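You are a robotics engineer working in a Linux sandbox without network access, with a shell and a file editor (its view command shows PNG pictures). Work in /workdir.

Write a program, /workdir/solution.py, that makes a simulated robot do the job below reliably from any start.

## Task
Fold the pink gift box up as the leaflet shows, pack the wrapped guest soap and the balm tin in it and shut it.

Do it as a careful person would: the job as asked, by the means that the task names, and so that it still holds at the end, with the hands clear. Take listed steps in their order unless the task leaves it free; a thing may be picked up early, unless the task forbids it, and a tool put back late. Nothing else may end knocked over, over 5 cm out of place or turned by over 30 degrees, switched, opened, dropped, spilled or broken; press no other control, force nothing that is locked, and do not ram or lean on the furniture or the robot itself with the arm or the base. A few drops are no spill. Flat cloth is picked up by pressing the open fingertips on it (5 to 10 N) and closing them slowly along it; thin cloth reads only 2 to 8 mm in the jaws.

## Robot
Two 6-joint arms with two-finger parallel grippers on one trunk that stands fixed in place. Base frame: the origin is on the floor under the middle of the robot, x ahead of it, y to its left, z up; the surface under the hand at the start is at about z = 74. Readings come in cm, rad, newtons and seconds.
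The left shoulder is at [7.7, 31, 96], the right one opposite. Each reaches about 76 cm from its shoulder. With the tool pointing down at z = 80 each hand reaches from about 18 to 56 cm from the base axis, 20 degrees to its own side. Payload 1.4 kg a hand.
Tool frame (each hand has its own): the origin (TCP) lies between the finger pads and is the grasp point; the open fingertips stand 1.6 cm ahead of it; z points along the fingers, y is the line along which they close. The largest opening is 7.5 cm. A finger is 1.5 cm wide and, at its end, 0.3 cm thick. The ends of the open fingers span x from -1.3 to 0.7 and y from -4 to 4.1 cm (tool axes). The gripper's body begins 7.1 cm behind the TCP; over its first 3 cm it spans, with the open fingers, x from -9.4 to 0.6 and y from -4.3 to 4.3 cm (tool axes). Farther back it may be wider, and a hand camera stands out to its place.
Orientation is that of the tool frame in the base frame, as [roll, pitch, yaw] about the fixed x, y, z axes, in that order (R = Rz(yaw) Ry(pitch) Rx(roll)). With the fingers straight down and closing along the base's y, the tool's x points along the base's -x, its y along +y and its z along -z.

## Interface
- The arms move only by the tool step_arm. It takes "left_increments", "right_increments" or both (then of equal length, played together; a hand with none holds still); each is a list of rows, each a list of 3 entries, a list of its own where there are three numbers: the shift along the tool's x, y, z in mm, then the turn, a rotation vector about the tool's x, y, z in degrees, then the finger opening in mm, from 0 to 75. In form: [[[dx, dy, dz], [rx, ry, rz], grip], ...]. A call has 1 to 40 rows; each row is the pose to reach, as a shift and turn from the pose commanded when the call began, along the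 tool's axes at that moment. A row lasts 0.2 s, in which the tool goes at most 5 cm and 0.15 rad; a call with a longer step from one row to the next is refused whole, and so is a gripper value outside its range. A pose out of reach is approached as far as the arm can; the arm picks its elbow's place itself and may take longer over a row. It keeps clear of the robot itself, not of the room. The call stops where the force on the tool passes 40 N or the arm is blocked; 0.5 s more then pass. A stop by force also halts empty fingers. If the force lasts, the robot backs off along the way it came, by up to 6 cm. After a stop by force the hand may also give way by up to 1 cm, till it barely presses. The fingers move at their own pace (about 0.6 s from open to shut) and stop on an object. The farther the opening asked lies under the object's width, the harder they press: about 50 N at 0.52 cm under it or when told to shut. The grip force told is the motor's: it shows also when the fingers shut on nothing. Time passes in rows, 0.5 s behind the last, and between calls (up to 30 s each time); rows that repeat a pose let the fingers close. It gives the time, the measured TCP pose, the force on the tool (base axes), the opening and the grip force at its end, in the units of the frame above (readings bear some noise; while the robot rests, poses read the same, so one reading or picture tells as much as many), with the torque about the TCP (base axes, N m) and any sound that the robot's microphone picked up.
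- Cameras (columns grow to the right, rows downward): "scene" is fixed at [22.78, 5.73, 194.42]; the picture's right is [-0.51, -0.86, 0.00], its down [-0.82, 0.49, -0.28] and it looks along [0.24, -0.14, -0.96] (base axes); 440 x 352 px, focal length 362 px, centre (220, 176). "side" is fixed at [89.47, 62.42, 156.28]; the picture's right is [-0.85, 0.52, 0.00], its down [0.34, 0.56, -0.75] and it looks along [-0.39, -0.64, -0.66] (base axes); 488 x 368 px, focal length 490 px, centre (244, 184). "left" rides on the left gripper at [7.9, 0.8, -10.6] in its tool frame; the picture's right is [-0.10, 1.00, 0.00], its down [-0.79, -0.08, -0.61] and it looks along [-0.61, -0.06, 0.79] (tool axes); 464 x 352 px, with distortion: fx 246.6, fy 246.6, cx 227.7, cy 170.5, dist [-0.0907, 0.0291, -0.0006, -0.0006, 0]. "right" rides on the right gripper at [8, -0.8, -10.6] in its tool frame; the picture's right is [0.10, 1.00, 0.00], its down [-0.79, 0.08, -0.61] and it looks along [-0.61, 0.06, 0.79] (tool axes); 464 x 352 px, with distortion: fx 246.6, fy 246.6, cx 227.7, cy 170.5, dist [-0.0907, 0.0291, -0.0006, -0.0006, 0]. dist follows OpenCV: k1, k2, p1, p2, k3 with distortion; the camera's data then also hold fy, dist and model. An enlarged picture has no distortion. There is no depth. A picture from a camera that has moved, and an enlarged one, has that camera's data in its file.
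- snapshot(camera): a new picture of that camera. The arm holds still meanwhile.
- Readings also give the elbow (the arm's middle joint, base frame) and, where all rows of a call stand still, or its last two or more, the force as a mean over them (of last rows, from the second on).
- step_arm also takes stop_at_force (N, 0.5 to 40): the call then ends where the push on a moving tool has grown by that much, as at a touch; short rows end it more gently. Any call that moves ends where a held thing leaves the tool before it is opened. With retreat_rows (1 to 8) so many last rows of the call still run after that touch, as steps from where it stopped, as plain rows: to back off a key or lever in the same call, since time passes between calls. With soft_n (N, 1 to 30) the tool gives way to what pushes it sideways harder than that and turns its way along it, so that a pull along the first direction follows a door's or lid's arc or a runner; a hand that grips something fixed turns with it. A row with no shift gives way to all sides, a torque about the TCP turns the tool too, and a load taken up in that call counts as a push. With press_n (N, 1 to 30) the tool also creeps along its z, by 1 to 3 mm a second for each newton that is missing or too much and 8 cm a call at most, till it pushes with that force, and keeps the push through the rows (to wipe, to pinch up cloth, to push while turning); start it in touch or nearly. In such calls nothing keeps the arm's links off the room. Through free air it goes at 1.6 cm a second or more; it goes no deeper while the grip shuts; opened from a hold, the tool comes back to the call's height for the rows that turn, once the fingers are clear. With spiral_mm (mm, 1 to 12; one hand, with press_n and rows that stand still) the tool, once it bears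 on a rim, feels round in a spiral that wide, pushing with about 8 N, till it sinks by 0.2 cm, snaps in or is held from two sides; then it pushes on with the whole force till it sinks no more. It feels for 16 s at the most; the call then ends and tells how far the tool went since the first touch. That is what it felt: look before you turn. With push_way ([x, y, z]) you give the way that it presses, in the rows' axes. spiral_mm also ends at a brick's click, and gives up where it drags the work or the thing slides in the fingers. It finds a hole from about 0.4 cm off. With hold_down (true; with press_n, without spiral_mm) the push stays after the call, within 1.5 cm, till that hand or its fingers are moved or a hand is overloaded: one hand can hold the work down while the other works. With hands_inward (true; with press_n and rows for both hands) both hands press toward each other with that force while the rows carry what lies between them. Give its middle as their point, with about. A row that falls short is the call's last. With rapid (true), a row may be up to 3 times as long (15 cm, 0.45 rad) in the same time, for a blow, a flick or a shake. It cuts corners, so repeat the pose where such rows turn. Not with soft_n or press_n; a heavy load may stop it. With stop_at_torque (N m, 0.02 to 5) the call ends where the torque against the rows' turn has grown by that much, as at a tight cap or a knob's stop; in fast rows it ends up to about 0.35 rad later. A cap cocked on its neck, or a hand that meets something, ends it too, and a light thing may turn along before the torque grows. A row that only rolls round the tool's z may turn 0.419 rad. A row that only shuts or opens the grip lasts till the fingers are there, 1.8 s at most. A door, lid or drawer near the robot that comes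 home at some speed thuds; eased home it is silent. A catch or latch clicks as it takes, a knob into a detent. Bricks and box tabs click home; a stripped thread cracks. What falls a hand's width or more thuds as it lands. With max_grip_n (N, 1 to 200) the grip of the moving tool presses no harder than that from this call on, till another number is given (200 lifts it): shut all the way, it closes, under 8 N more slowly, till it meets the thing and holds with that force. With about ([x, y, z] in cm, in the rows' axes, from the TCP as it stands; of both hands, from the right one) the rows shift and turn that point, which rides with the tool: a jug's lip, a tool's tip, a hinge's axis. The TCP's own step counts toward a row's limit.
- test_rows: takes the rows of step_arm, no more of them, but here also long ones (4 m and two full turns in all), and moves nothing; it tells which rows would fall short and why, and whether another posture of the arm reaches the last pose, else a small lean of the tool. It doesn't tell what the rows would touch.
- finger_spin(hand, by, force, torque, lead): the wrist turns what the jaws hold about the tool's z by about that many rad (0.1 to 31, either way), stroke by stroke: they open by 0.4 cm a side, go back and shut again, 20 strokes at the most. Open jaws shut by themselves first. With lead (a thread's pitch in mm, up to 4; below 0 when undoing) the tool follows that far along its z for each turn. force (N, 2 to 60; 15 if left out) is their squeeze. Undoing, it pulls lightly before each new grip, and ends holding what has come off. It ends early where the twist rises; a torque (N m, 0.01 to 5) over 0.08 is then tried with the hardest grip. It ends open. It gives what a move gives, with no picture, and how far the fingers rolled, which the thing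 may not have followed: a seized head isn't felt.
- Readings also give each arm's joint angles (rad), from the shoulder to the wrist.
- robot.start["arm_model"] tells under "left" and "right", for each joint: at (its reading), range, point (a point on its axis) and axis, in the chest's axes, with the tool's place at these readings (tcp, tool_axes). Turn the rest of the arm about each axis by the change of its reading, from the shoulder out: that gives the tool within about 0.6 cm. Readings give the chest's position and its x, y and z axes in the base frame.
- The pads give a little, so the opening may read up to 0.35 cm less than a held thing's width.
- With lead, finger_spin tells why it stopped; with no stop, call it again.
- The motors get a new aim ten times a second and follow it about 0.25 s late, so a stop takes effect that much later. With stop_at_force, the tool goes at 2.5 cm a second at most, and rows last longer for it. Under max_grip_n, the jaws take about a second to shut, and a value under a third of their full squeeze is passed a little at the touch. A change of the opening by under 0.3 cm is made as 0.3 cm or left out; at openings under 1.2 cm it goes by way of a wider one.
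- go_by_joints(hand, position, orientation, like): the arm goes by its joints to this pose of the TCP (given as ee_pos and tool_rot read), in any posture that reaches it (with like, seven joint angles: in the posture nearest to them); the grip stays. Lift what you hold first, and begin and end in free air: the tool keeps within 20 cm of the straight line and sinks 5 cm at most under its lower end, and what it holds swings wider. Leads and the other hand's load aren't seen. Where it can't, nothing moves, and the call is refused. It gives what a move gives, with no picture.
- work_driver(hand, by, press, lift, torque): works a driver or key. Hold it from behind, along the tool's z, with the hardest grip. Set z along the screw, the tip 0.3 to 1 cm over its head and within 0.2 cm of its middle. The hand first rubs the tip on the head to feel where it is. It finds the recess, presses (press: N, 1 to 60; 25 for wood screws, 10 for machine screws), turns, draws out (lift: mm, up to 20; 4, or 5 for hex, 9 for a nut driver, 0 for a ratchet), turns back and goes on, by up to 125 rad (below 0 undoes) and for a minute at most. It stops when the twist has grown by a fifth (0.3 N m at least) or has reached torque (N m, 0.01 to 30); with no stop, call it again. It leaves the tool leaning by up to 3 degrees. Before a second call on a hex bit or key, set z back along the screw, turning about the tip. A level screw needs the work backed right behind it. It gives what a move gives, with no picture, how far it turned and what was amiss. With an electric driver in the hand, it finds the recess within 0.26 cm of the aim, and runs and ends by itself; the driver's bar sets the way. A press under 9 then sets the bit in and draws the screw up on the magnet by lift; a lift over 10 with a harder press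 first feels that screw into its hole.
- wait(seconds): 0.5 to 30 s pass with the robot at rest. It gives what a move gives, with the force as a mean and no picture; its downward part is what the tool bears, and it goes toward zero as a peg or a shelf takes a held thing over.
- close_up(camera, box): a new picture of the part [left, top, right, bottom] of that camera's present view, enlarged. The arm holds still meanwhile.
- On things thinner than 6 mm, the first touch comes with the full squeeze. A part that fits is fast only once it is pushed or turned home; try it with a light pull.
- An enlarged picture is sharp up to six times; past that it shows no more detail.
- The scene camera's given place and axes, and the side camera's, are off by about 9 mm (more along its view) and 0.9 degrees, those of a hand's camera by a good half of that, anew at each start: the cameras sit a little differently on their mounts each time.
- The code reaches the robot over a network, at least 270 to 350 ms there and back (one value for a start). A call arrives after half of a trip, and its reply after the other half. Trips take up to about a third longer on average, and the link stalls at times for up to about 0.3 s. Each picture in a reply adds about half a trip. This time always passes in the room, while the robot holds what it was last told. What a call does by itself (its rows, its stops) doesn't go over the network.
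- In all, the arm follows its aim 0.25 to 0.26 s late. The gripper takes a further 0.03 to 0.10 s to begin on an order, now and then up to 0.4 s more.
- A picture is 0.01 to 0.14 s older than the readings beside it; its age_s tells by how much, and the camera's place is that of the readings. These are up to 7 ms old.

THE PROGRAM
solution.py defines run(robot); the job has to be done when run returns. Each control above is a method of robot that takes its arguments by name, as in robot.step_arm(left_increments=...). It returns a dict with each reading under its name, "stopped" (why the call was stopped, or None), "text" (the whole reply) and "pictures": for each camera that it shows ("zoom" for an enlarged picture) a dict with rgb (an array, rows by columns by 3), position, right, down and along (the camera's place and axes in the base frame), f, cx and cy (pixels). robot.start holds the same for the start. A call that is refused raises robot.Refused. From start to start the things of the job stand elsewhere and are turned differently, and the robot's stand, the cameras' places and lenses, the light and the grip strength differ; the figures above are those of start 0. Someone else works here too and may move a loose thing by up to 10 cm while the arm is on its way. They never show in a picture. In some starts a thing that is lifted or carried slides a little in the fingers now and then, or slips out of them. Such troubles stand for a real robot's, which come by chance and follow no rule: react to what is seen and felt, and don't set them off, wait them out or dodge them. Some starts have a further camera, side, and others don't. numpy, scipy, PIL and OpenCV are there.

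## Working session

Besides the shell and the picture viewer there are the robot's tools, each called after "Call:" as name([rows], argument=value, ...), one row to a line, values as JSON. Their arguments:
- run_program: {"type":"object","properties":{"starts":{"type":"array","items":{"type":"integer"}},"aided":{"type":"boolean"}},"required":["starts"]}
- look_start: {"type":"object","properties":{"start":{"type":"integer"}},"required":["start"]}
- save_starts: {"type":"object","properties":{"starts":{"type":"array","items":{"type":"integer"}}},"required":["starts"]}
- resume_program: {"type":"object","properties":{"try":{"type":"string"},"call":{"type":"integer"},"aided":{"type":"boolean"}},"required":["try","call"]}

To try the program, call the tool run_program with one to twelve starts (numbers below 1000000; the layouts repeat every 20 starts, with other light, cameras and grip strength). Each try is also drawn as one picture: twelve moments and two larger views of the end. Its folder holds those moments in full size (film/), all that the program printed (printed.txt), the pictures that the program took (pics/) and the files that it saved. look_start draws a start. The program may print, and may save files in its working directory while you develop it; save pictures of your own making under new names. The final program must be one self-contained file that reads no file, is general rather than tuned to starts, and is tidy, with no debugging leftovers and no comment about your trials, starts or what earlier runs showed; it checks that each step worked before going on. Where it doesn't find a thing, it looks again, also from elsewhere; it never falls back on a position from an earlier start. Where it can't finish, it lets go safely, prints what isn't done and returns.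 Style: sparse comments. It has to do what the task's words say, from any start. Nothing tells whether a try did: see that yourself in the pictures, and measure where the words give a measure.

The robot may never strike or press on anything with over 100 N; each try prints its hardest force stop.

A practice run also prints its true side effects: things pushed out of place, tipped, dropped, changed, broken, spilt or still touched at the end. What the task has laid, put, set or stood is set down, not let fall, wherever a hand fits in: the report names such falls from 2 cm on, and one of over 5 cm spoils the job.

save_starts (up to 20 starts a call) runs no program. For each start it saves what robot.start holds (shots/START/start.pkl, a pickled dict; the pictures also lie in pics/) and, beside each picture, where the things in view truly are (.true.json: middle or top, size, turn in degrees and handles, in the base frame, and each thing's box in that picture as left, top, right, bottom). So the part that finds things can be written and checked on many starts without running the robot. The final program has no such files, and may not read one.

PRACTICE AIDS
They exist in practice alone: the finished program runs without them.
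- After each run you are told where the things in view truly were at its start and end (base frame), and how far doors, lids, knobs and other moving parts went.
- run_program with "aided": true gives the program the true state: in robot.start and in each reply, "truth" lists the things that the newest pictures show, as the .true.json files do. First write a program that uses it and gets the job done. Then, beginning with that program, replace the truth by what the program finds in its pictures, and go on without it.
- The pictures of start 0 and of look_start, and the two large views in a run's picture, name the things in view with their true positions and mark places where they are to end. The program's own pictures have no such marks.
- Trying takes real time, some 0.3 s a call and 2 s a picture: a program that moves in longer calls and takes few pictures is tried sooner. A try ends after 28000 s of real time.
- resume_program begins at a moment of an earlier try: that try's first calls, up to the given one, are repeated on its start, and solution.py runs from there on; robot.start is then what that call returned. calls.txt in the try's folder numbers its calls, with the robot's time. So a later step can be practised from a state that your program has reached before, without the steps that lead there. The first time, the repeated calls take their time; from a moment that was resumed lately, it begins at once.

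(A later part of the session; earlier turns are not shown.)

```bash
cd /workdir && cat src/70_job.py src/20_box.py; cat t55.py
```

```text
# ---------------------------------------------------------------- handling the box


def paced(poses, grips, paces):
    """Steps along a row of poses, at a pace for each leg."""
    time = np.cumsum([0] + [row_count(A, B, pace, 7) + 1e-6 for A, B, pace in zip(poses, poses[1:], paces)])
    marks = np.interp(np.linspace(0, time[-1], int(time[-1]) + 2)[1:], time, np.arange(len(time))) - 1e-9
    return [Step(blend(poses[int(m)], poses[int(m) + 1], m % 1), grips[int(m) + 1]) for m in marks]


class Task:
    """A hand's ways, and where, how hard and during how many of them the other hand holds the box down."""

    def __init__(self, worker, ways, spots=None, held=None, force=17.0):
        self.worker, self.ways, self.spots, self.held, self.force = worker, ways, spots, held, force


class Bench:
    """Knows the state of the box, moves it about and works on it with both hands."""

    def __init__(self, rig, blank, table):
        self.rig, self.table, self.holds = rig, table, {}
        self.state = self.seen = {**dict.fromkeys(NAMES[1:], 0.0), **blank}
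        self.left, self.right = rig.arms
        self.left.table = self.right.table = table

    def hand(self, k):
        return self.left if k > 0 else self.right

    def expect(self, **changes):
        self.state = {**self.state, **changes}

    def at(self, place):
        return {**self.state, **dict(zip(PLACE, place))}

    def in_the_way(self, arm):
        other = self.rig.other(arm)
        return swept(other, [other.step])

    def go(self, arm, goal):
        """Takes a hand through the air to a step."""
        for margin in 0.5, 1.5, 2.5:
            grip, others = min(arm.step.grip, goal.grip), self.in_the_way(arm) + (0, 0, 0, margin)
            leave, across, arrive = route(arm, arm.step, goal, grip, self.state, others)
            grips = [arm.step.grip] * len(leave) + [grip] * (len(across) - 1) + [goal.grip] * 2
            rows = paced(leave + across + arrive[:1], grips, [1.2] * (len(leave) - 1) + [3.2] * (len(across) + 1))
            if self.rig.play({arm: rows + rows[-1:] * 2}, free=True) and self.settle(arm, arrive[1:], goal):
                return
        raise Trouble('the %s arm could not get where it was sent' % arm.name)

    def has_route(self, arm, goal, other_step):
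        try:
            return bool(route(arm, arm.step, goal, 0, self.state, swept(self.rig.other(arm), [other_step]) + (0, 0, 0, 0.5)))
        except Trouble:
            return False

    def settle(self, arm, poses, goal):
        for _ in range(3):
            if not poses and norm((arm.now() - goal.pose)[:3, 3]) < 0.3:
                break
            if not self.rig.move({arm: [Step(T, goal.grip) for T in poses or [goal.pose]]}, pace=1.2, free=True):
                return False
            poses = []
        return True

    def rest(self, *arms):
        for arm in arms:
            goal = self.rig.rest_pose(arm)
            if norm(goal.pose - arm.step.pose) > 1:
                self.go(arm, goal)

    def go_first(self, arm, goal):
        """Takes a hand to a step, where need be after the other hand has made way."""
        if robot_room(arm, goal.pose[None], goal.grip, self.in_the_way(arm))[2] < 0.6:
            self.rest(self.rig.other(arm))
        self.go(arm, goal)

    def overhead(self, margin):
        points = np.concatenate(panel_corners(self.state) + panel_corners(self.seen))
        centre = (points.min(0) + points.max(0)) / 2
        return self.rig.look_down(centre, margin + 1.8 * norm(points - centre, axis=1).max())

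    def track(self, views, free):
        """The state that the views show, and whether it explains them."""
        tracker = Tracker(views, self.seen, self.state, free, self.table)
        state = tracker.run()
        return state, tracker.misfit(state) < 0.07

    def loose(self):
        """The panels that may have moved since they were last seen."""
        return NAMES[1:]

    def observe(self):
        """Looks at the box from above and from both sides."""
        for margin in 25, 70, 40, 70:
            free = [name for name in self.loose() if abs(self.state[name] - self.seen[name]) > 8]
            glimpse, clear = self.track([self.overhead(margin)], free)
            if clear or margin > 25:
                place = {key: glimpse[key] for key in PLACE}
                self.state, self.seen = {**self.state, **place}, {**self.seen, **place}
            points = np.concatenate(panel_corners(self.state) + panel_corners(self.seen))
            watching = []
            for arm in 2 * sorted(self.rig.arms, key=lambda arm: -arm.step.pose[2, 3]):
                if arm not in watching:
                    try:
                        self.watch(arm, points, -60 * arm.side)
                        watching.append(arm)
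                    except Trouble:
                        self.back_off()
            state, clear = self.track([self.overhead(10), *map(self.rig.look, watching)], self.loose())
            if clear and (abs(place_of(state) - place_of(self.state)) < (6, 6, 25)).all():
                self.state = self.seen = state
                return
        raise Trouble('the box was not seen clearly')

    def watch(self, arm, points, heading, slope=42):
        self.go(arm, watch_step(arm, points, self.state, self.in_the_way(arm), self.rig.scene_pose[:3, 3], heading, slope))

    def has_moved(self, least=0.6):
        """Whether the box is seen from above to have left its place, which is then brought up to date."""
        state, _ = self.track([self.overhead(20)], ['lid'] if self.state['back'] > 50 else [])
        if (abs(place_of(state) - place_of(self.state)) < least * np.array([1, 1, 4])).all():
            return False
        self.state = self.seen = state
        return True

    def confirm(self):
        if self.has_moved():
            raise Trouble('the box has moved')

    def footing(self, places):
        """The room that the box leaves at each place to other things, to the robot and to the table's edge."""
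        points = place_points(panel_frames(self.at((0, 0, 0))), RIM_PANEL, np.c_[RIM_UV, 0 * RIM_PANEL])[::5] - TABLE * UP
        axes = np.array([box_axes(self.at(place)) for place in places])
        points, floor = spread(axes, points), spread(axes, OUTLINES[0])
        return np.min([self.table.gap(points, 1.0).min(1) / 3, (points[..., 0].min(1) - 9) / 3,
                       block_gap(points, BEAM).min(1) / 2, (1 - self.table.outside(0, floor).max(1)) / 3], 0)

    def between(self, place):
        now = place_of(self.state)
        return [self.at(p) for p in np.linspace(now, place, 3 + int(abs(place[2] - now[2]) / 15))]

    def drag(self, place):
        """Slides the blank toward a place with a fingertip of each hand."""
        now = place_of(self.state)
        legs = np.ceil(abs(place[2] - now[2]) / 52)
        if legs > 1:
            stops = cuboid(range(28, 46, 2), range(-30, -5, 3), (now[2] + (place[2] - now[2]) / legs,))
            room = [self.footing(np.r_[np.linspace(now, stop, 5)[1:], np.linspace(stop, place, 5)[1:]]) for stop in stops]
            place = stops[np.argmin(strain(np.transpose(room)) + 0.01 * np.sum((stops[:, :2] - (38, -21)) ** 2, 1))]
        states = self.between(place + (0, 0, np.clip(place[2] - now[2], -9, 9)))
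        spots = np.array([(0, 19), (0, -19), (0, 12), (0, -12), (0, 0), (-9, 11), (-9, -11), (-9, 0),
                          (9, 11), (9, -11), (9, 0), (18, 4), (18, -4), (26, 0)])
        spots = spots[spots[:, 0] <= (0 if self.state['back'] > 5 else 30)]
        spots = spots[spots[:, 0] >= (0 if self.state['front'] > 5 else -30)]
        tracks = np.array([apply(box_axes(state), np.c_[spots, np.zeros(len(spots))]) for state in states])
        overhang = np.maximum(0, 2 + self.table.outside(0, tracks).max(0))
        awkward = [np.maximum(0, norm(tracks - arm.shoulder, axis=-1).max(0) - 60) + np.maximum(0, 27 - tracks[..., 0].min(0))
                   + 3 * overhang for arm in self.rig.arms]
        apart = tracks[:, :, None] - tracks[:, None]
        score = (2 * np.minimum(norm(apart[0], axis=-1), 26) + np.minimum(apart[..., 1].min(0), 16)
                 - 3 * (awkward[0][:, None] + awkward[1]))
        best = (-np.inf, None)
        for pair in np.argsort(-score, axis=None)[:8]:
            paths, others, least = {}, None, np.inf
            for arm, i in zip(self.rig.arms, np.unravel_index(pair, score.shape)):
                paths[arm], room = choose(arm, drag_ways(states, spots[i]), others)
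                others, least = swept(arm, paths[arm][::2]), min(least, room.min())
            if least > best[0]:
                least -= not self.has_route(self.right, paths[self.right][0], paths[self.left][0])
            best = max(best, (least, paths), key=lambda option: option[0])
            if least > 0.7:
                break
        self.go_first(self.left, best[1][self.left][0])
        self.go(self.right, best[1][self.right][0])
        self.confirm()
        self.state = self.at(place)
        self.must(best[1], pace=1.0)

    def carry(self, place):
        """Slides the box toward a place by its front wall, as far as one grip will do."""
        states = self.between(place)
        states[1:] = [{**state, 'front': 90} for state in states[1:]]
        poses = np.array([np.concatenate([wall_grips(state, v) for v in (-4, 0, 4)]) for state in states])
        options = []
        for arm in self.rig.arms:
            room = np.array([rooms(arm, p, 2.5, [state]) for p, state in zip(poses, states)])
            room = np.minimum.accumulate(np.minimum(room, rooms(arm, off_wall(states[0]) @ poses[0], 2.5, states[:1])))
            worth = np.arange(len(states))[:, None] / len(states) - 3 * strain(room.transpose(1, 0, 2))
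            n, i = np.unravel_index(np.argmax(worth[1:]), worth[1:].shape)
            options.append((worth[n + 1, i], arm, poses[:n + 2, i]))
        _, arm, poses = max(options, key=lambda option: option[0])
        self.rest(self.rig.other(arm))
        self.go(arm, Step(off_wall(self.state) @ poses[0], 2.5))
        self.confirm()
        self.must({arm: [Step(poses[0], 2.5)]}, pace=1.0)
        self.must({arm: [Step(poses[0], 0)]}, hold=4)
        self.state = states[len(poses) - 1]
        self.must({arm: [Step(T) for T in poses]}, pace=1.2, turn=4, hold=2)
        self.must({arm: [*[Step(poses[-1], 2.5)] * 4, Step(off_wall(self.state) @ poses[-1])]})

    def plan(self, task):
        """The worker's steps, the holder's step and the room that they leave."""
        steps, room = choose(task.worker, task.ways)
        if task.spots is None:
            return steps, None, room
        states = sorted((way.states[0] for way in task.ways[:task.held]), key=lambda state: sum(state.values()))
        states = list({tuple(round(state[name] / 25) for name in NAMES[1:]): state for state in states}.values())
        holder, pinch = self.rig.other(task.worker), np.ndim(task.spots) == 1
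        way, options = (pinch_way if pinch else hold_way)(states, task.spots, task.force), []
        for turn in range(3):
            if turn:
                steps, room = choose(task.worker, task.ways, swept(holder, [hold]), task.held)
            others = swept(task.worker, steps[:task.held])
            (hold,), hold_room = choose(holder, [way if pinch or not turn else varied(way, hold.pose)], others)
            options.append((steps, hold, np.r_[room, hold_room]))
            if hold_room.min() > 0.8:
                break
        return min(options, key=lambda option: strain(option[2].min(0)))

    def ease(self, tasks, place):
        """The least room that the tasks have with the box at a place."""
        return min((self.plan(task)[2] + (0, 0, 0.25, 0.5)).min() for task in tasks(self.at(place)))

    def station(self, tasks, usual):
        """A place near the usual one at which the tasks have room, and that room."""
        offsets = cuboid(range(-8, 9, 2), range(-12, 13, 3), range(-36, 37, 12))
        places = usual + offsets
        cost = 0.12 * np.sum((offsets / (4, 6, 14)) ** 2, 1) + strain(self.footing(places)[None])
        keep = np.argsort(cost)[:220]
        places, cost = places[keep], cost[keep]
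        moves = np.array([box_axes(self.at(place)) for place in places]) @ inv(box_axes(self.at(places[0])))
        for task in tasks(self.at(places[0])):
            steps = self.plan(task)[0][::3]
            room = robot_room(task.worker, (moves[:, None] @ [step.pose for step in steps]).reshape(-1, 4, 4), 4.0, None)
            cost += 0.3 * strain(room.reshape(3, len(places), -1).min(2))
        best = (-np.inf, None)
        for attempt in range(20):
            place = places[np.argmin(cost)]
            room = min(self.ease(tasks, place), self.footing([place])[0])
            best = max(best, (room - 0.02 * norm((place - usual) / (4, 6, 14)), place), key=lambda option: option[0])
            if room > 0.6 or attempt > 5 and best[0] > 0.28:
                break
            cost += np.exp(-np.sum(((places - place) / (3, 4, 14)) ** 2, 1)) * (1 + 100 * (places == place).all(1))
        return best

    def bring(self, tasks, usual):
        """Moves the box till the tasks have room."""
        goal = None
        for _ in range(9):
            now = place_of(self.state)
            room = self.ease(tasks, now) if abs(now[2] - usual[2]) < 42 else -9
            if room > 0.5 and (abs(now - usual) < (9, 13, 12)).all():
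                return
            if goal is None:
                best, goal = self.station(tasks, np.array(usual, float))
            if room > best - 0.15 or room > 0.5 and abs(now[2] - goal[2]) < 9 or (abs(now - goal) < (0.8, 1, 3)).all():
                return
            (self.carry if self.state['front'] > 50 else self.drag)(goal)
            self.observe()
        raise Trouble('the box could not be moved into reach')

    def must(self, paths, **options):
        """Moves the hands; card that slips out from between the fingers is no reason to stop."""
        for _ in range(3):
            if self.rig.move(paths, **options):
                return
            if 'left the tool' not in self.rig.stopped or 'max_grip_n' in options:
                break
            paths = {arm: path[-1:] for arm, path in paths.items()}
        raise Trouble('a move was cut short')

    def begin(self, task):
        """Plans a task, brings both hands to it and holds the box down; returns the worker's steps."""
        holder = self.rig.other(task.worker)
        steps, hold, _ = self.plan(task)
        if np.ndim(task.spots) == 2:
            path = [Step(shift(z=2.5) @ hold.pose, 0), Step(hold.pose), hold]
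            self.leave = path[1::-1]
        else:
            T = on_panel(self.state, 'front', 0, 0) @ inv(on_panel({**self.state, 'front': 89.3}, 'front', 0, 0)) @ hold.pose
            hold.grip = 0
            path = [Step(off_wall(self.state) @ T, 2.5), Step(T), *[Step(T, 0)] * 4, Step(hold.pose), hold]
            self.leave = [Step(hold.pose), *[Step(hold.pose, 2)] * 3, Step(shift(z=3.6) @ hold.pose)]
        self.go_first(holder, path[0])
        self.confirm()
        self.holds = {holder: hold}
        self.must({holder: path[1:]}, pace=0.8)
        if np.ndim(task.spots) == 1:
            self.expect(front=89.3)
        before = box_axes(self.state)
        if self.has_moved(0.3):
            steps = [step.placed(box_axes(self.state) @ inv(before)) for step in steps]
            if norm((box_axes(self.state) - before) * (15, 15, 0, 1)) > 4:
                raise Trouble('the box has moved')
        self.go(task.worker, steps[0])
        return steps[1:]

    def follow(self, worker, steps, pace=0.8, feel=False):
        """Plays the worker's steps, and takes them back if it is held up; with feel, its push grows where it lags."""
        scale, trail = 1.0, [Step(worker.now(), worker.step.grip)]
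        for step in steps:
            step = Step(step.pose, step.grip, scale * step.force, scale * step.torque)
            level = step.force * (1, 1, 0)
            brace = -level * max(0, 1 - 4 / (norm(level) + 1e-6))
            paths = {holder: [hold.push(brace, hold.pose[:3, 3])] for holder, hold in self.holds.items()}
            try:
                self.must({worker: [step], **paths}, pace=pace, hold=0)
                lag = (step.pose - worker.now())[:3, 3]
                if norm(lag) > 4.5 or worker.width > step.grip + 1.5:
                    raise Trouble('the %s hand was held up' % worker.name)
            except Trouble:
                self.state = {**self.seen, **{key: self.state[key] for key in PLACE}}
                self.rig.move({worker: [Step(worker.now(), worker.width + 0.2)] + trail[::-1]}, pace=pace)
                raise
            trail.append(Step(worker.now(), max(step.grip, worker.width)))
            if feel and norm(step.force) > 1:
                way = step.force / norm(step.force)
                lead = (worker.told(step.pose, step.force, step.torque) - worker.told(step.pose, 0 * UP, 0 * UP))[:3, 3]
                scale = np.clip(scale + 0.5 * (lag @ way) / max(lead @ way, 1.5), 0.6, 1.4)

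    def let_go(self):
        for holder in self.holds:
            self.must({holder: self.leave})
        self.holds = {}

    def work(self, task, feel=False, **result):
        steps = self.begin(task)
        self.expect(**result)
        self.follow(task.worker, steps, feel=feel)
        self.let_go()

    def back_off(self):
        """Takes both hands clear after a motion was cut short."""
        for holder in self.holds:
            self.rig.move({holder: self.leave})
        self.holds = {}
        for arm in self.rig.arms:
            grip = min(arm.width + 1.2, 7.5) if arm.width > arm.step.grip + 0.15 else arm.step.grip
            self.rig.play({arm: [Step(arm.now(), grip)] * 4})
            path = way_out(arm, arm.now(), grip, self.state, self.in_the_way(arm))
            self.rig.move({arm: [Step(T) for T in path]}, pace=1.0, hold=2, free=True)


# ---------------------------------------------------------------- the box
# Box axes: u toward the lid, v to the left, z up. A state holds the floor's
# x, y and yaw and, under each panel's name, the fold of its crease in degrees.

CARD = 0.3
SIDES = {1: 'L', -1: 'R'}
PLACE = ('x', 'y', 'yaw')


def make_panels():
    """Each panel's parent, a point on its crease, the crease's axis and its outline in the flat blank."""
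    def flip(points, su, sv):
        return [(su * u, sv * v) for u, v in points]

    ear = [(5.95, 8.5), (5.95, 13.25), (6.4, 13.65), (10.7, 13.65), (12.15, 11.1), (12.25, 8.5)]
    wing = [(12.6, 7.7), (12.85, 8.8), (13.5, 10.1), (14.5, 11.4), (15.8, 12.55), (17.3, 13.55),
            (20.5, 13.55), (22.5, 7.7)]
    outer = [(-5.78, 8.82), (5.78, 8.82), (5.78, 15.63), (-5.78, 15.63)]
    top = [(-5.35, 15.63), (5.35, 15.63), (5.35, 16.32), (-5.35, 16.32)]
    inner = [(-5.35, 16.32), (5.35, 16.32), (5.1, 23.0), (-5.1, 23.0)]
    corner = [(27.4 + 2 * sin(a), 5.3 + 2 * cos(a)) for a in (0, 30, 60, 90)]
    notch = [(-12.45 + 1.05 * sin(a), 1.05 * cos(a)) for a in (0, 45, 90, 135, 180)]
    panels = {
        'floor': (None, (0, 0), (1, 0), [(-5.65, -8.82), (5.65, -8.82), (5.65, 8.82), (-5.65, 8.82)]),
        'front': ('floor', (-5.65, 0), (0, 1), [(-5.65, -8.5), (-5.65, 8.5), (-12.45, 8.5), *notch, (-12.45, -8.5)]),
        'back': ('floor', (5.65, 0), (0, -1), [(5.65, -8.5), (5.65, 8.5), (12.45, 8.5), (12.45, -8.5)]),
        'lid': ('back', (12.45, 0), (0, -1), [(12.45, -7.75), (12.45, 7.75), (23.3, 7.75), (23.3, -7.75)]),
        'tuck': ('lid', (23.3, 0), (0, -1), [(23.3, -7.3), (23.3, 7.3), *corner, *flip(corner, 1, -1)[::-1]])}
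    for k, side in SIDES.items():
        panels['front ear' + side] = ('front', (0, 8.5 * k), (k, 0), flip(ear, -1, k))
        panels['back ear' + side] = ('back', (0, 8.5 * k), (k, 0), flip(ear, 1, k))
        panels['wing' + side] = ('lid', (0, 7.7 * k), (k, 0), flip(wing, 1, k))
        panels['outer' + side] = ('floor', (0, 8.82 * k), (k, 0), flip(outer, 1, k))
        panels['top' + side] = ('outer' + side, (0, 15.63 * k), (k, 0), flip(top, 1, k))
        panels['inner' + side] = ('top' + side, (0, 16.32 * k), (k, 0), flip(inner, 1, k))
    return panels


PANELS = make_panels()
NAMES = list(PANELS)
OUTLINES = [np.c_[p[3], np.zeros(len(p[3]))] for p in PANELS.values()]


def hinge(pivot, axis):
    """The generator of turns about a line."""
    K = np.zeros((4, 4))
    K[:3, :3], K[:3, 3] = np.cross(np.eye(3), axis), np.cross(pivot, axis)
    return K


def turned(K, angle):
    angle = np.radians(angle)[..., None, None]
    return np.eye(4) + np.sin(angle) * K + (1 - np.cos(angle)) * (K @ K)


HINGES = {name: hinge((*pivot, 0), (*axis, 0)) for name, (_, pivot, axis, _) in PANELS.items()}
SPINDLE = hinge((0, 0, 0), (0, 0, 1))


def place_of(state):
    return np.array([state[key] for key in PLACE])


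def box_axes(state):
    x, y, yaw = np.broadcast_arrays(*(state[key] for key in PLACE))
    T = turned(SPINDLE, yaw)
    T[..., 0, 3], T[..., 1, 3], T[..., 2, 3] = x, y, TABLE
    return T


def panel_frames(state):
    """For each panel, the map from the flat blank to the base frame; a state of arrays gives many at once."""
    frames = {None: box_axes(state) @ shift(z=CARD / 2)}
    for name, (parent, *_) in PANELS.items():
        frames[name] = frames[parent] @ turned(HINGES[name], state.get(name, 0))
    return np.stack(np.broadcast_arrays(*(frames[name] for name in NAMES)), -3)


def panel_corners(state):
    return [apply(T, outline) for T, outline in zip(panel_frames(state), OUTLINES)]


def make_rim(spacing=0.5):
    """Points along all outlines and slots: their panels, places and outward normals."""
    rows = []
    for i, outline in enumerate(OUTLINES):
        poly = outline[:, :2]
        after = np.roll(poly, -1, 0)
        turn = np.sign(np.sum(poly[:, 0] * after[:, 1] - poly[:, 1] * after[:, 0]))
        for a, b in zip(poly, after):
            t = (b - a) / norm(b - a)
            n = max(1, int(norm(b - a) / spacing))
            rows += [[i, *(a + (k + 0.5) / n * (b - a)), turn * t[1], -turn * t[0]] for k in range(n)]
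    for u in (-2.93, 2.93):
        for v in (-8.17, 8.17):
            for du in (-0.7, -0.35, 0, 0.35, 0.7):
                rows += [[0, u + du, v + 0.23, 0, -1], [0, u + du, v - 0.23, 0, 1]]
            rows += [[0, u + 1.17, v, -1, 0], [0, u - 1.17, v, 1, 0]]
    rows = np.array(rows)
    return rows[:, 0].astype(int), rows[:, 1:3], rows[:, 3:5]


def half_planes(outline):
    hull = cv2.convexHull(np.float32(outline[:, :2]))[:, 0].astype(float)
    t = np.roll(hull, -1, 0) - hull
    n = np.c_[t[:, 1], -t[:, 0]] / norm(t, axis=1)[:, None]
    n *= np.sign(np.sum(n * (hull - hull.mean(0)), 1))[:, None]
    return n, np.sum(n * hull, 1)


RIM_PANEL, RIM_UV, RIM_OUT = make_rim()
BOUNDS = [half_planes(outline) for outline in OUTLINES]


# t55.py RUN/ck first last panel : tip in the true panel frame, from trace (orientation from plan)
from env import *
def trace(run):
    out={}
    for l in open(f'/workdir/runs/{run}/trace.txt'):
        if 'step_arm' not in l: continue
        p=l.split('|'); st={**dict.fromkeys(NAMES[1:],0.),'yaw':0.}
        for k,v in re.findall(r'([a-z]+(?: ear)?[LR]?)=(-?[\d.]+)',p[0]): st[k]=float(v)
        out[int(l.split()[0])]=st,{q.split()[0]:np.array(re.search(r'\[(.*)\]',q).group(1).split(),float) for q in p[-2:]}
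    return out
def show(ck,task_of,name,a,b,keys):
    job=resume(FakeRobot(S0),ck); task=task_of(job); steps=job.plan(task)[0] if not isinstance(task,tuple) else task[1]; w=task.worker if not isinstance(task,tuple) else task[0]
    G=job.rig.robot.T['gauge']['T']; tr=trace(ck.split('/')[0]); last=None
    for n in range(a,b+1):
        if n not in tr: continue
        st,pos=tr[n]; p=pos[w.name]
        s=min(steps,key=lambda s:norm((w.told(s.pose,0*UP,0*UP)@inv(TIP))[:3,3]-p)); tip=p+s.pose[:3,3]-(w.told(s.pose,0*UP,0*UP)@inv(TIP))[:3,3]
        F=inv(G@panel_frames(st)[NAMES.index(name)]); loc=apply(F,tip)
        if abs(loc[2])<(9 if name=='floor' else 3): print(n,' '.join('%s%.0f'%(short(k)[:2],st[k]) for k in keys),'tip',loc.round(1),'z',(F[:3,:3]@s.pose[:3,2]).round(1),'x',(F[:3,:3]@s.pose[:3,0]).round(1))
def wing(k): return lambda j: Task(j.hand(k), wing_ways(j.state,k), k*np.array([-5,-2.5,0]))
def lock(k): return lambda j: (j.hand(k), choose(j.hand(k),[strip_way(j.state,k)],j.in_the_way(j.hand(k)))[0])
if __name__=='__main__':
    cks=lambda r:[int(f[-8:-4]) for f in sorted(glob.glob(f'runs/{r}/ck_*.pkl'))]
    def before(r,n): return r+'/ck_%04d.pkl'%max(c for c in cks(r) if c<n), max(c for c in cks(r) if c<n)
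    for r,n,k in (('087_start2',842,1),('087_start9',782,1),('087_start9',811,1),('087_start2',896,-1)):
        ck,a=before(r,n); print(r,n); show(ck,wing(k),'wing'+SIDES[k],a+5,n-6,['lid','wing'+SIDES[k],'back'])
    for r,n,k in (('087_start2',640,1),('087_start9',574,1),('087_start7',514,1),('087_start6',522,1),('087_start9',673,-1)):
        ck,a=before(r,n); print(r,n); show(ck,lock(k),'floor',n-11,n-9,['outer'+SIDES[k],'top'+SIDES[k]])
```

```bash
cd /workdir && cat src/55_plan.py; cat src/10_geom.py | head -60
```

```text
# ---------------------------------------------------------------- choosing hand poses
# Each kind of room is scored so that 1 is ample and 0 is none.

UP = np.array([0, 0, 1.0])
TURNS = np.array([rz(azimuth) @ ry(-tilt) @ rz(spin - azimuth) @ DOWN
                  for tilt, n in ((0, 1), (12, 6), (24, 12), (36, 16), (48, 20), (60, 24), (72, 24))
                  for azimuth in np.arange(n) * 360 / n for spin in range(0, 360, 18)])


def any_turn(point):
    poses = np.tile(shift(*point), (len(TURNS), 1, 1))
    poses[:, :3, :3] = TURNS
    return poses


def card_gap(points, state):
    columns = np.ascontiguousarray(points.reshape(-1, 3).T, np.float32)
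    square = np.full(columns.shape[1], np.inf, np.float32)
    for T, (normals, limits) in zip(inv(panel_frames(state)), BOUNDS):
        planes = np.float32(np.r_[T[2:3], normals @ T[:2] - limits[:, None] * T[3]])
        beyond = planes[:, :3] @ columns + planes[:, 3:]
        square = np.minimum(square, beyond[0] ** 2 + beyond[1:].max(0).clip(0) ** 2)
    return np.sqrt(square).reshape(points.shape[:-1]) - CARD / 2


def block_gap(points, block):
    middle, half = block.mean(0), np.ptp(block, axis=0) / 2
    return np.sqrt(sum((abs(points[..., i] - middle[i]) - half[i]).clip(0) ** 2 for i in range(3)))


def robot_room(arm, poses, grip, others):
    """The room that each pose leaves to the joints' limits, to the robot's trunk and to other things."""
    centres, radii = arm.balls(poses, grip)
    mirrored = np.concatenate([centres[:, :-4, :1], abs(centres[:, :-4, 1:2]), centres[:, :-4, 2:]], -1)
    trunk = np.min([block_gap(mirrored, block) for block in (TRUNK, SHOULDER, MAST)], 0) - radii[:-4]
    things = np.full(len(poses), 2.0)
    if others is not None:
        sizes = np.ceil(others[:, 3] / 0.5) * 0.5
        distance = np.min([cKDTree(others[sizes == size, :3]).query(centres, distance_upper_bound=size + 10)[0] - size
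                           for size in np.unique(sizes)], 0)
        things = np.minimum(((distance - radii).min(1) - 0.5) / 2.5, 2)
    things = np.minimum(things, (arm.table.gap(centres) - radii).min(1) / 2)
    return np.array([arm.joints(poses)[1] / 0.25, (trunk.min(1) - 0.5) / 3, things])


def rooms(arm, poses, grip, states, others=None, spare=0.0, force=0 * UP):
    """As robot_room, and also the room to the card and the table."""
    room = robot_room(arm, arm.told(poses, force, 0 * UP), grip, others)
    if norm(force) > 1:
        room = np.minimum(room, robot_room(arm, poses, grip, others))
        room[0] = np.minimum(room[0], (0.36 - arm.give(arm.joints(poses)[0], force, 0 * UP)[1]) / 0.1)
    centres, radii = arm.balls(poses, grip)
    hand = hand_balls(grip)
    behind = np.r_[-hand[:, 2], [20] * (len(radii) - len(hand))]
    gap = np.min([centres[..., 2] - TABLE] + [card_gap(centres, state) for state in states], 0) - radii
    card = (gap + 0.3 * (spare == 0)) / (np.clip(0.15 * behind, 0.2, 1.5) + spare)
    return np.r_[room, [card[:, (behind > 1.2) | (spare > 0)].min(1)]]


def strain(room):
    return np.exp(-3 * np.clip(room, -3, 1.3)).sum(0)


class Way:
    """A stage of a motion: the poses that would do, the box's states meanwhile, the opening and the pushes."""

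    def __init__(self, poses, states, grip=0.0, pushes=(), turn=28.0, extra=0.0):
        self.poses, self.states, self.grip, self.pushes, self.turn = np.array(poses), states, grip, pushes, turn
        self.force = sum((force for force, _ in pushes), 0 * UP)
        self.extra = extra + 0.01 * norm(np.cross(self.poses[:, :3, 2], self.force), axis=1)

    def step(self, T):
        step = Step(T, self.grip)
        for force, point in self.pushes:
            step = step.push(force, T[:3, 3] if point is None else point)
        return step


def choose(arm, ways, others=None, count=None):
    """The steps through the ways that leave the most room, and those rooms; the others stay for so many ways."""
    stages = []
    for way in ways:
        room = arm.joints(way.poses)[1]
        keep = (room > 0.03) | (len(room) < 100) | (room == room.max())
        poses, spare = way.poses[keep], 0.6 * (not stages and len(ways) > 1)
        others = None if len(stages) == count else others
        room = rooms(arm, poses, way.grip, way.states, others, spare, way.force)
        total, link = strain(room) + way.extra[keep], None
        if stages:
            before, _, so_far, _ = stages[-1]
            trace = before[:, :3, :3].reshape(-1, 9) @ poses[:, :3, :3].reshape(-1, 9).T
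            angle = np.degrees(np.arccos(np.clip((trace - 1) / 2, -1, 1)))
            sums = so_far[:, None] + 0.003 * angle + 0.1 * np.maximum(angle - way.turn, 0) ** 2
            total, link = total + sums.min(0), sums.argmin(0)
        stages.append((poses, room, total, link))
    i, steps, report = np.argmin(total), [], []
    for way, (poses, room, _, link) in zip(ways[::-1], stages[::-1]):
        steps.insert(0, way.step(poses[i]))
        report.insert(0, room[:, i])
        i = None if link is None else link[i]
    return steps, np.array(report)


def varied(way, T):
    """The way with a pose turned a little about the fingertips in many ways."""
    poses = np.tile(T, (250, 1, 1))
    poses[1:, :3, :3] = rmat(np.random.default_rng(0).normal(0, 0.11, (249, 3))) @ T[:3, :3]
    return Way(poses, way.states, way.grip, way.pushes)


def swept(arm, steps):
    """The balls of an arm at all these steps, thinned out."""
    balls = []
    for step in steps:
        centres, radii = arm.balls(np.array([step.pose, arm.told(step.pose, step.force, step.torque)]), step.grip)
        balls += [np.c_[c, radii] for c in centres]
    balls = np.concatenate(balls)
    return balls[np.unique(np.round(balls / (1.5, 1.5, 1.5, 0.7)), axis=0, return_index=True)[1]]


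def crossings(paths, grip, state):
    """Whether the fingers pass through the card anywhere along each of these rows of poses."""
    balls = hand_balls(grip)
    points, crossed = spread(paths, balls[balls[:, 2] > -6, :3]), np.zeros(len(paths), bool)
    for T, (normals, limits) in zip(panel_frames(state), BOUNDS):
        local = (points - T[:3, 3]) @ T[:3, :3]
        a, b = local[:, :-1], local[:, 1:]
        at = np.nonzero(a[..., 2] * b[..., 2] < 0)
        met = a[at] + (b[at] - a[at]) * (a[at][:, 2] / (a[at][:, 2] - b[at][:, 2]))[:, None]
        crossed[at[0][(met[:, :2] @ normals.T - limits).max(1) < 0.4]] = True
    return crossed


def way_out(arm, T, grip, state, others):
    """Poses that lead from T into open air on a few straight lines, with the most room."""
    best = [(0.0, [T])]
    for length in 2, 3, 5:
        if rooms(arm, best[0][1][-1][None], grip, [state], others, 4.0)[2:].min() > 0.9:
            break
        paths = []
        for _, (*_, end) in best:
            moves = np.r_[BALL[BALL[:, 2] >= 0], [-end[:3, 2]], 0.6 * BALL[BALL[:, 2] >= 0] - end[:3, 2]]
            moves *= length / norm(moves, axis=1)[:, None]
            shares = np.linspace(0, 1, 4)
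            for turn in np.r_[[0 * UP], 0.05 * length * np.array([np.cross(UP, end[:3, 2])])]:
                paths += [[pose(R @ end[:3, :3], end[:3, 3] + t * move) for t, R in zip(shares, rmat(np.outer(shares, turn)))]
                          for move in moves]
        paths = np.array(paths)
        room = rooms(arm, paths[:, 1:].reshape(-1, 4, 4), grip, [state], others, length / 3)
        cost = (strain(room) + 3 * (room[0] < 0.15) + 30 * np.clip(0.2 - room[3], 0, 0.5)).reshape(-1, 3) @ (1, 1, 2)
        cost += 20 * crossings(paths, grip, state) - 0.01 * (paths[:, -1, :3, 3] - T[:3, 3]) @ (UP - T[:3, 2])
        cost += np.repeat([cost for cost, _ in best], len(paths) // len(best))
        best = [(cost[i], best[i * len(best) // len(paths)][1] + [paths[i, -1]]) for i in np.argsort(cost)[:5]]
    return best[0][1]


def route(arm, start, goal, grip, state, others):
    """Poses that lead through the air from one step to another."""
    leave, arrive = (way_out(arm, step.pose, step.grip, state, others) for step in (start, goal))
    qa, qb = arm.joints(leave[-1])[0], arm.joints(arrive[-1])[0]
    t = np.linspace(0, 1, 17)[1:-1, None]
    random, bends, best = np.random.default_rng(0), np.zeros((1, 2, 6)), None
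    for scatter in (0.5, 0.4, 0.25, 0.15, 0.1):
        qs = qa + t * (qb - qa) + bends[:, :1] * np.sin(np.pi * t) + bends[:, 1:] * np.sin(2 * np.pi * t)
        poses = arm.chain(np.clip(qs, arm.range[:, 0] + 0.15, arm.range[:, 1] - 0.15).reshape(-1, 6))[0] @ TIP
        room = rooms(arm, poses, grip, [state], others, 1.5)
        room, poses = room.reshape(4, len(bends), -1), poses.reshape(len(bends), -1, 4, 4)
        room[0] *= 3
        room[3, crossings(poses, grip, state), 0] = -0.5
        i = np.argmin(strain(room).sum(1) + 0.2 * (bends ** 2).sum((1, 2)))
        best, least = poses[i], room[1:, i].min()
        if least > 0.75:
            break
        bends = bends[i] + scatter * random.normal(size=(40, 2, 6)) * (np.arange(40) > 0)[:, None, None] * [[1], [0.4]]
    if least < 0.2:
        raise Trouble('no free way was found for the %s arm' % arm.name)
    return leave, list(best), arrive[::-1]


def watch_step(arm, points, state, others, scene_eye, heading, slope=42):
    """A step from which the hand's camera sees the points, and that leaves the scene camera's view of them free."""
    centre = (points.min(0) + points.max(0)) / 2
    ideal = 15 + 1.25 * norm(points - centre, axis=1).max()
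    eye = inv(TIP) @ arm.mount
    sight = eye[:3, :3] @ (0, -sin(14), cos(14))
    miss = np.degrees(np.arccos(np.clip(TURNS @ sight @ (rz(heading) @ ry(slope))[:, 0], -1, 1)))
    near, distances = np.argsort(miss)[:500], ideal * np.array([0.8, 1, 1.2])
    poses = np.concatenate([any_turn(centre)[near] @ shift(*-(eye[:3, 3] + d * sight)) for d in distances])
    cost = np.tile((miss[near] / 35) ** 2, 3) + np.repeat([0.2, 0, 0.15], len(near))
    keep = np.argsort(cost + 10 * np.maximum(0, 0.2 - arm.joints(poses)[1]))[:300]
    poses, cost = poses[keep], cost[keep]
    centres, radii = arm.balls(poses, 7.5)
    rays = points[::1 + len(points) // 24] - scene_eye
    rays /= norm(rays, axis=1)[:, None]
    aside = np.sum((centres - scene_eye) ** 2, -1)[..., None] - ((centres - scene_eye) @ rays.T) ** 2
    hidden = (aside < (radii[:, None] + 1.5) ** 2).any(1).mean(1)
    return Step(poses[np.argmin(cost + 3 * hidden + 4 * strain(rooms(arm, poses, 7.5, [state], others, 4.0)))], 7.5)


from collections import Counter

import cv2
import numpy as np
from numpy.linalg import inv, norm
from scipy.optimize import least_squares
from scipy.spatial import cKDTree
from scipy.spatial.transform import Rotation

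TABLE = 74.0
DOWN = np.diag([-1.0, 1, -1])


class Trouble(Exception):
    """A step could not be done."""


# ---------------------------------------------------------------- geometry

def rmat(w):
    return Rotation.from_rotvec(w).as_matrix()


def rvec(R):
    return Rotation.from_matrix(R).as_rotvec()


def rx(a):
    return rmat(np.radians([a, 0, 0]))


def ry(a):
    return rmat(np.radians([0, a, 0]))


def rz(a):
    return rmat(np.radians([0, 0, a]))


def sin(a):
    return np.sin(np.radians(a))


def cos(a):
    return np.cos(np.radians(a))


def wrap(a):
    return (a + 180) % 360 - 180


def pose(R=np.eye(3), p=(0, 0, 0)):
    T = np.eye(4)
    T[:3, :3], T[:3, 3] = R, p
    return T


def shift(x=0, y=0, z=0):
    return pose(p=(x, y, z))
```

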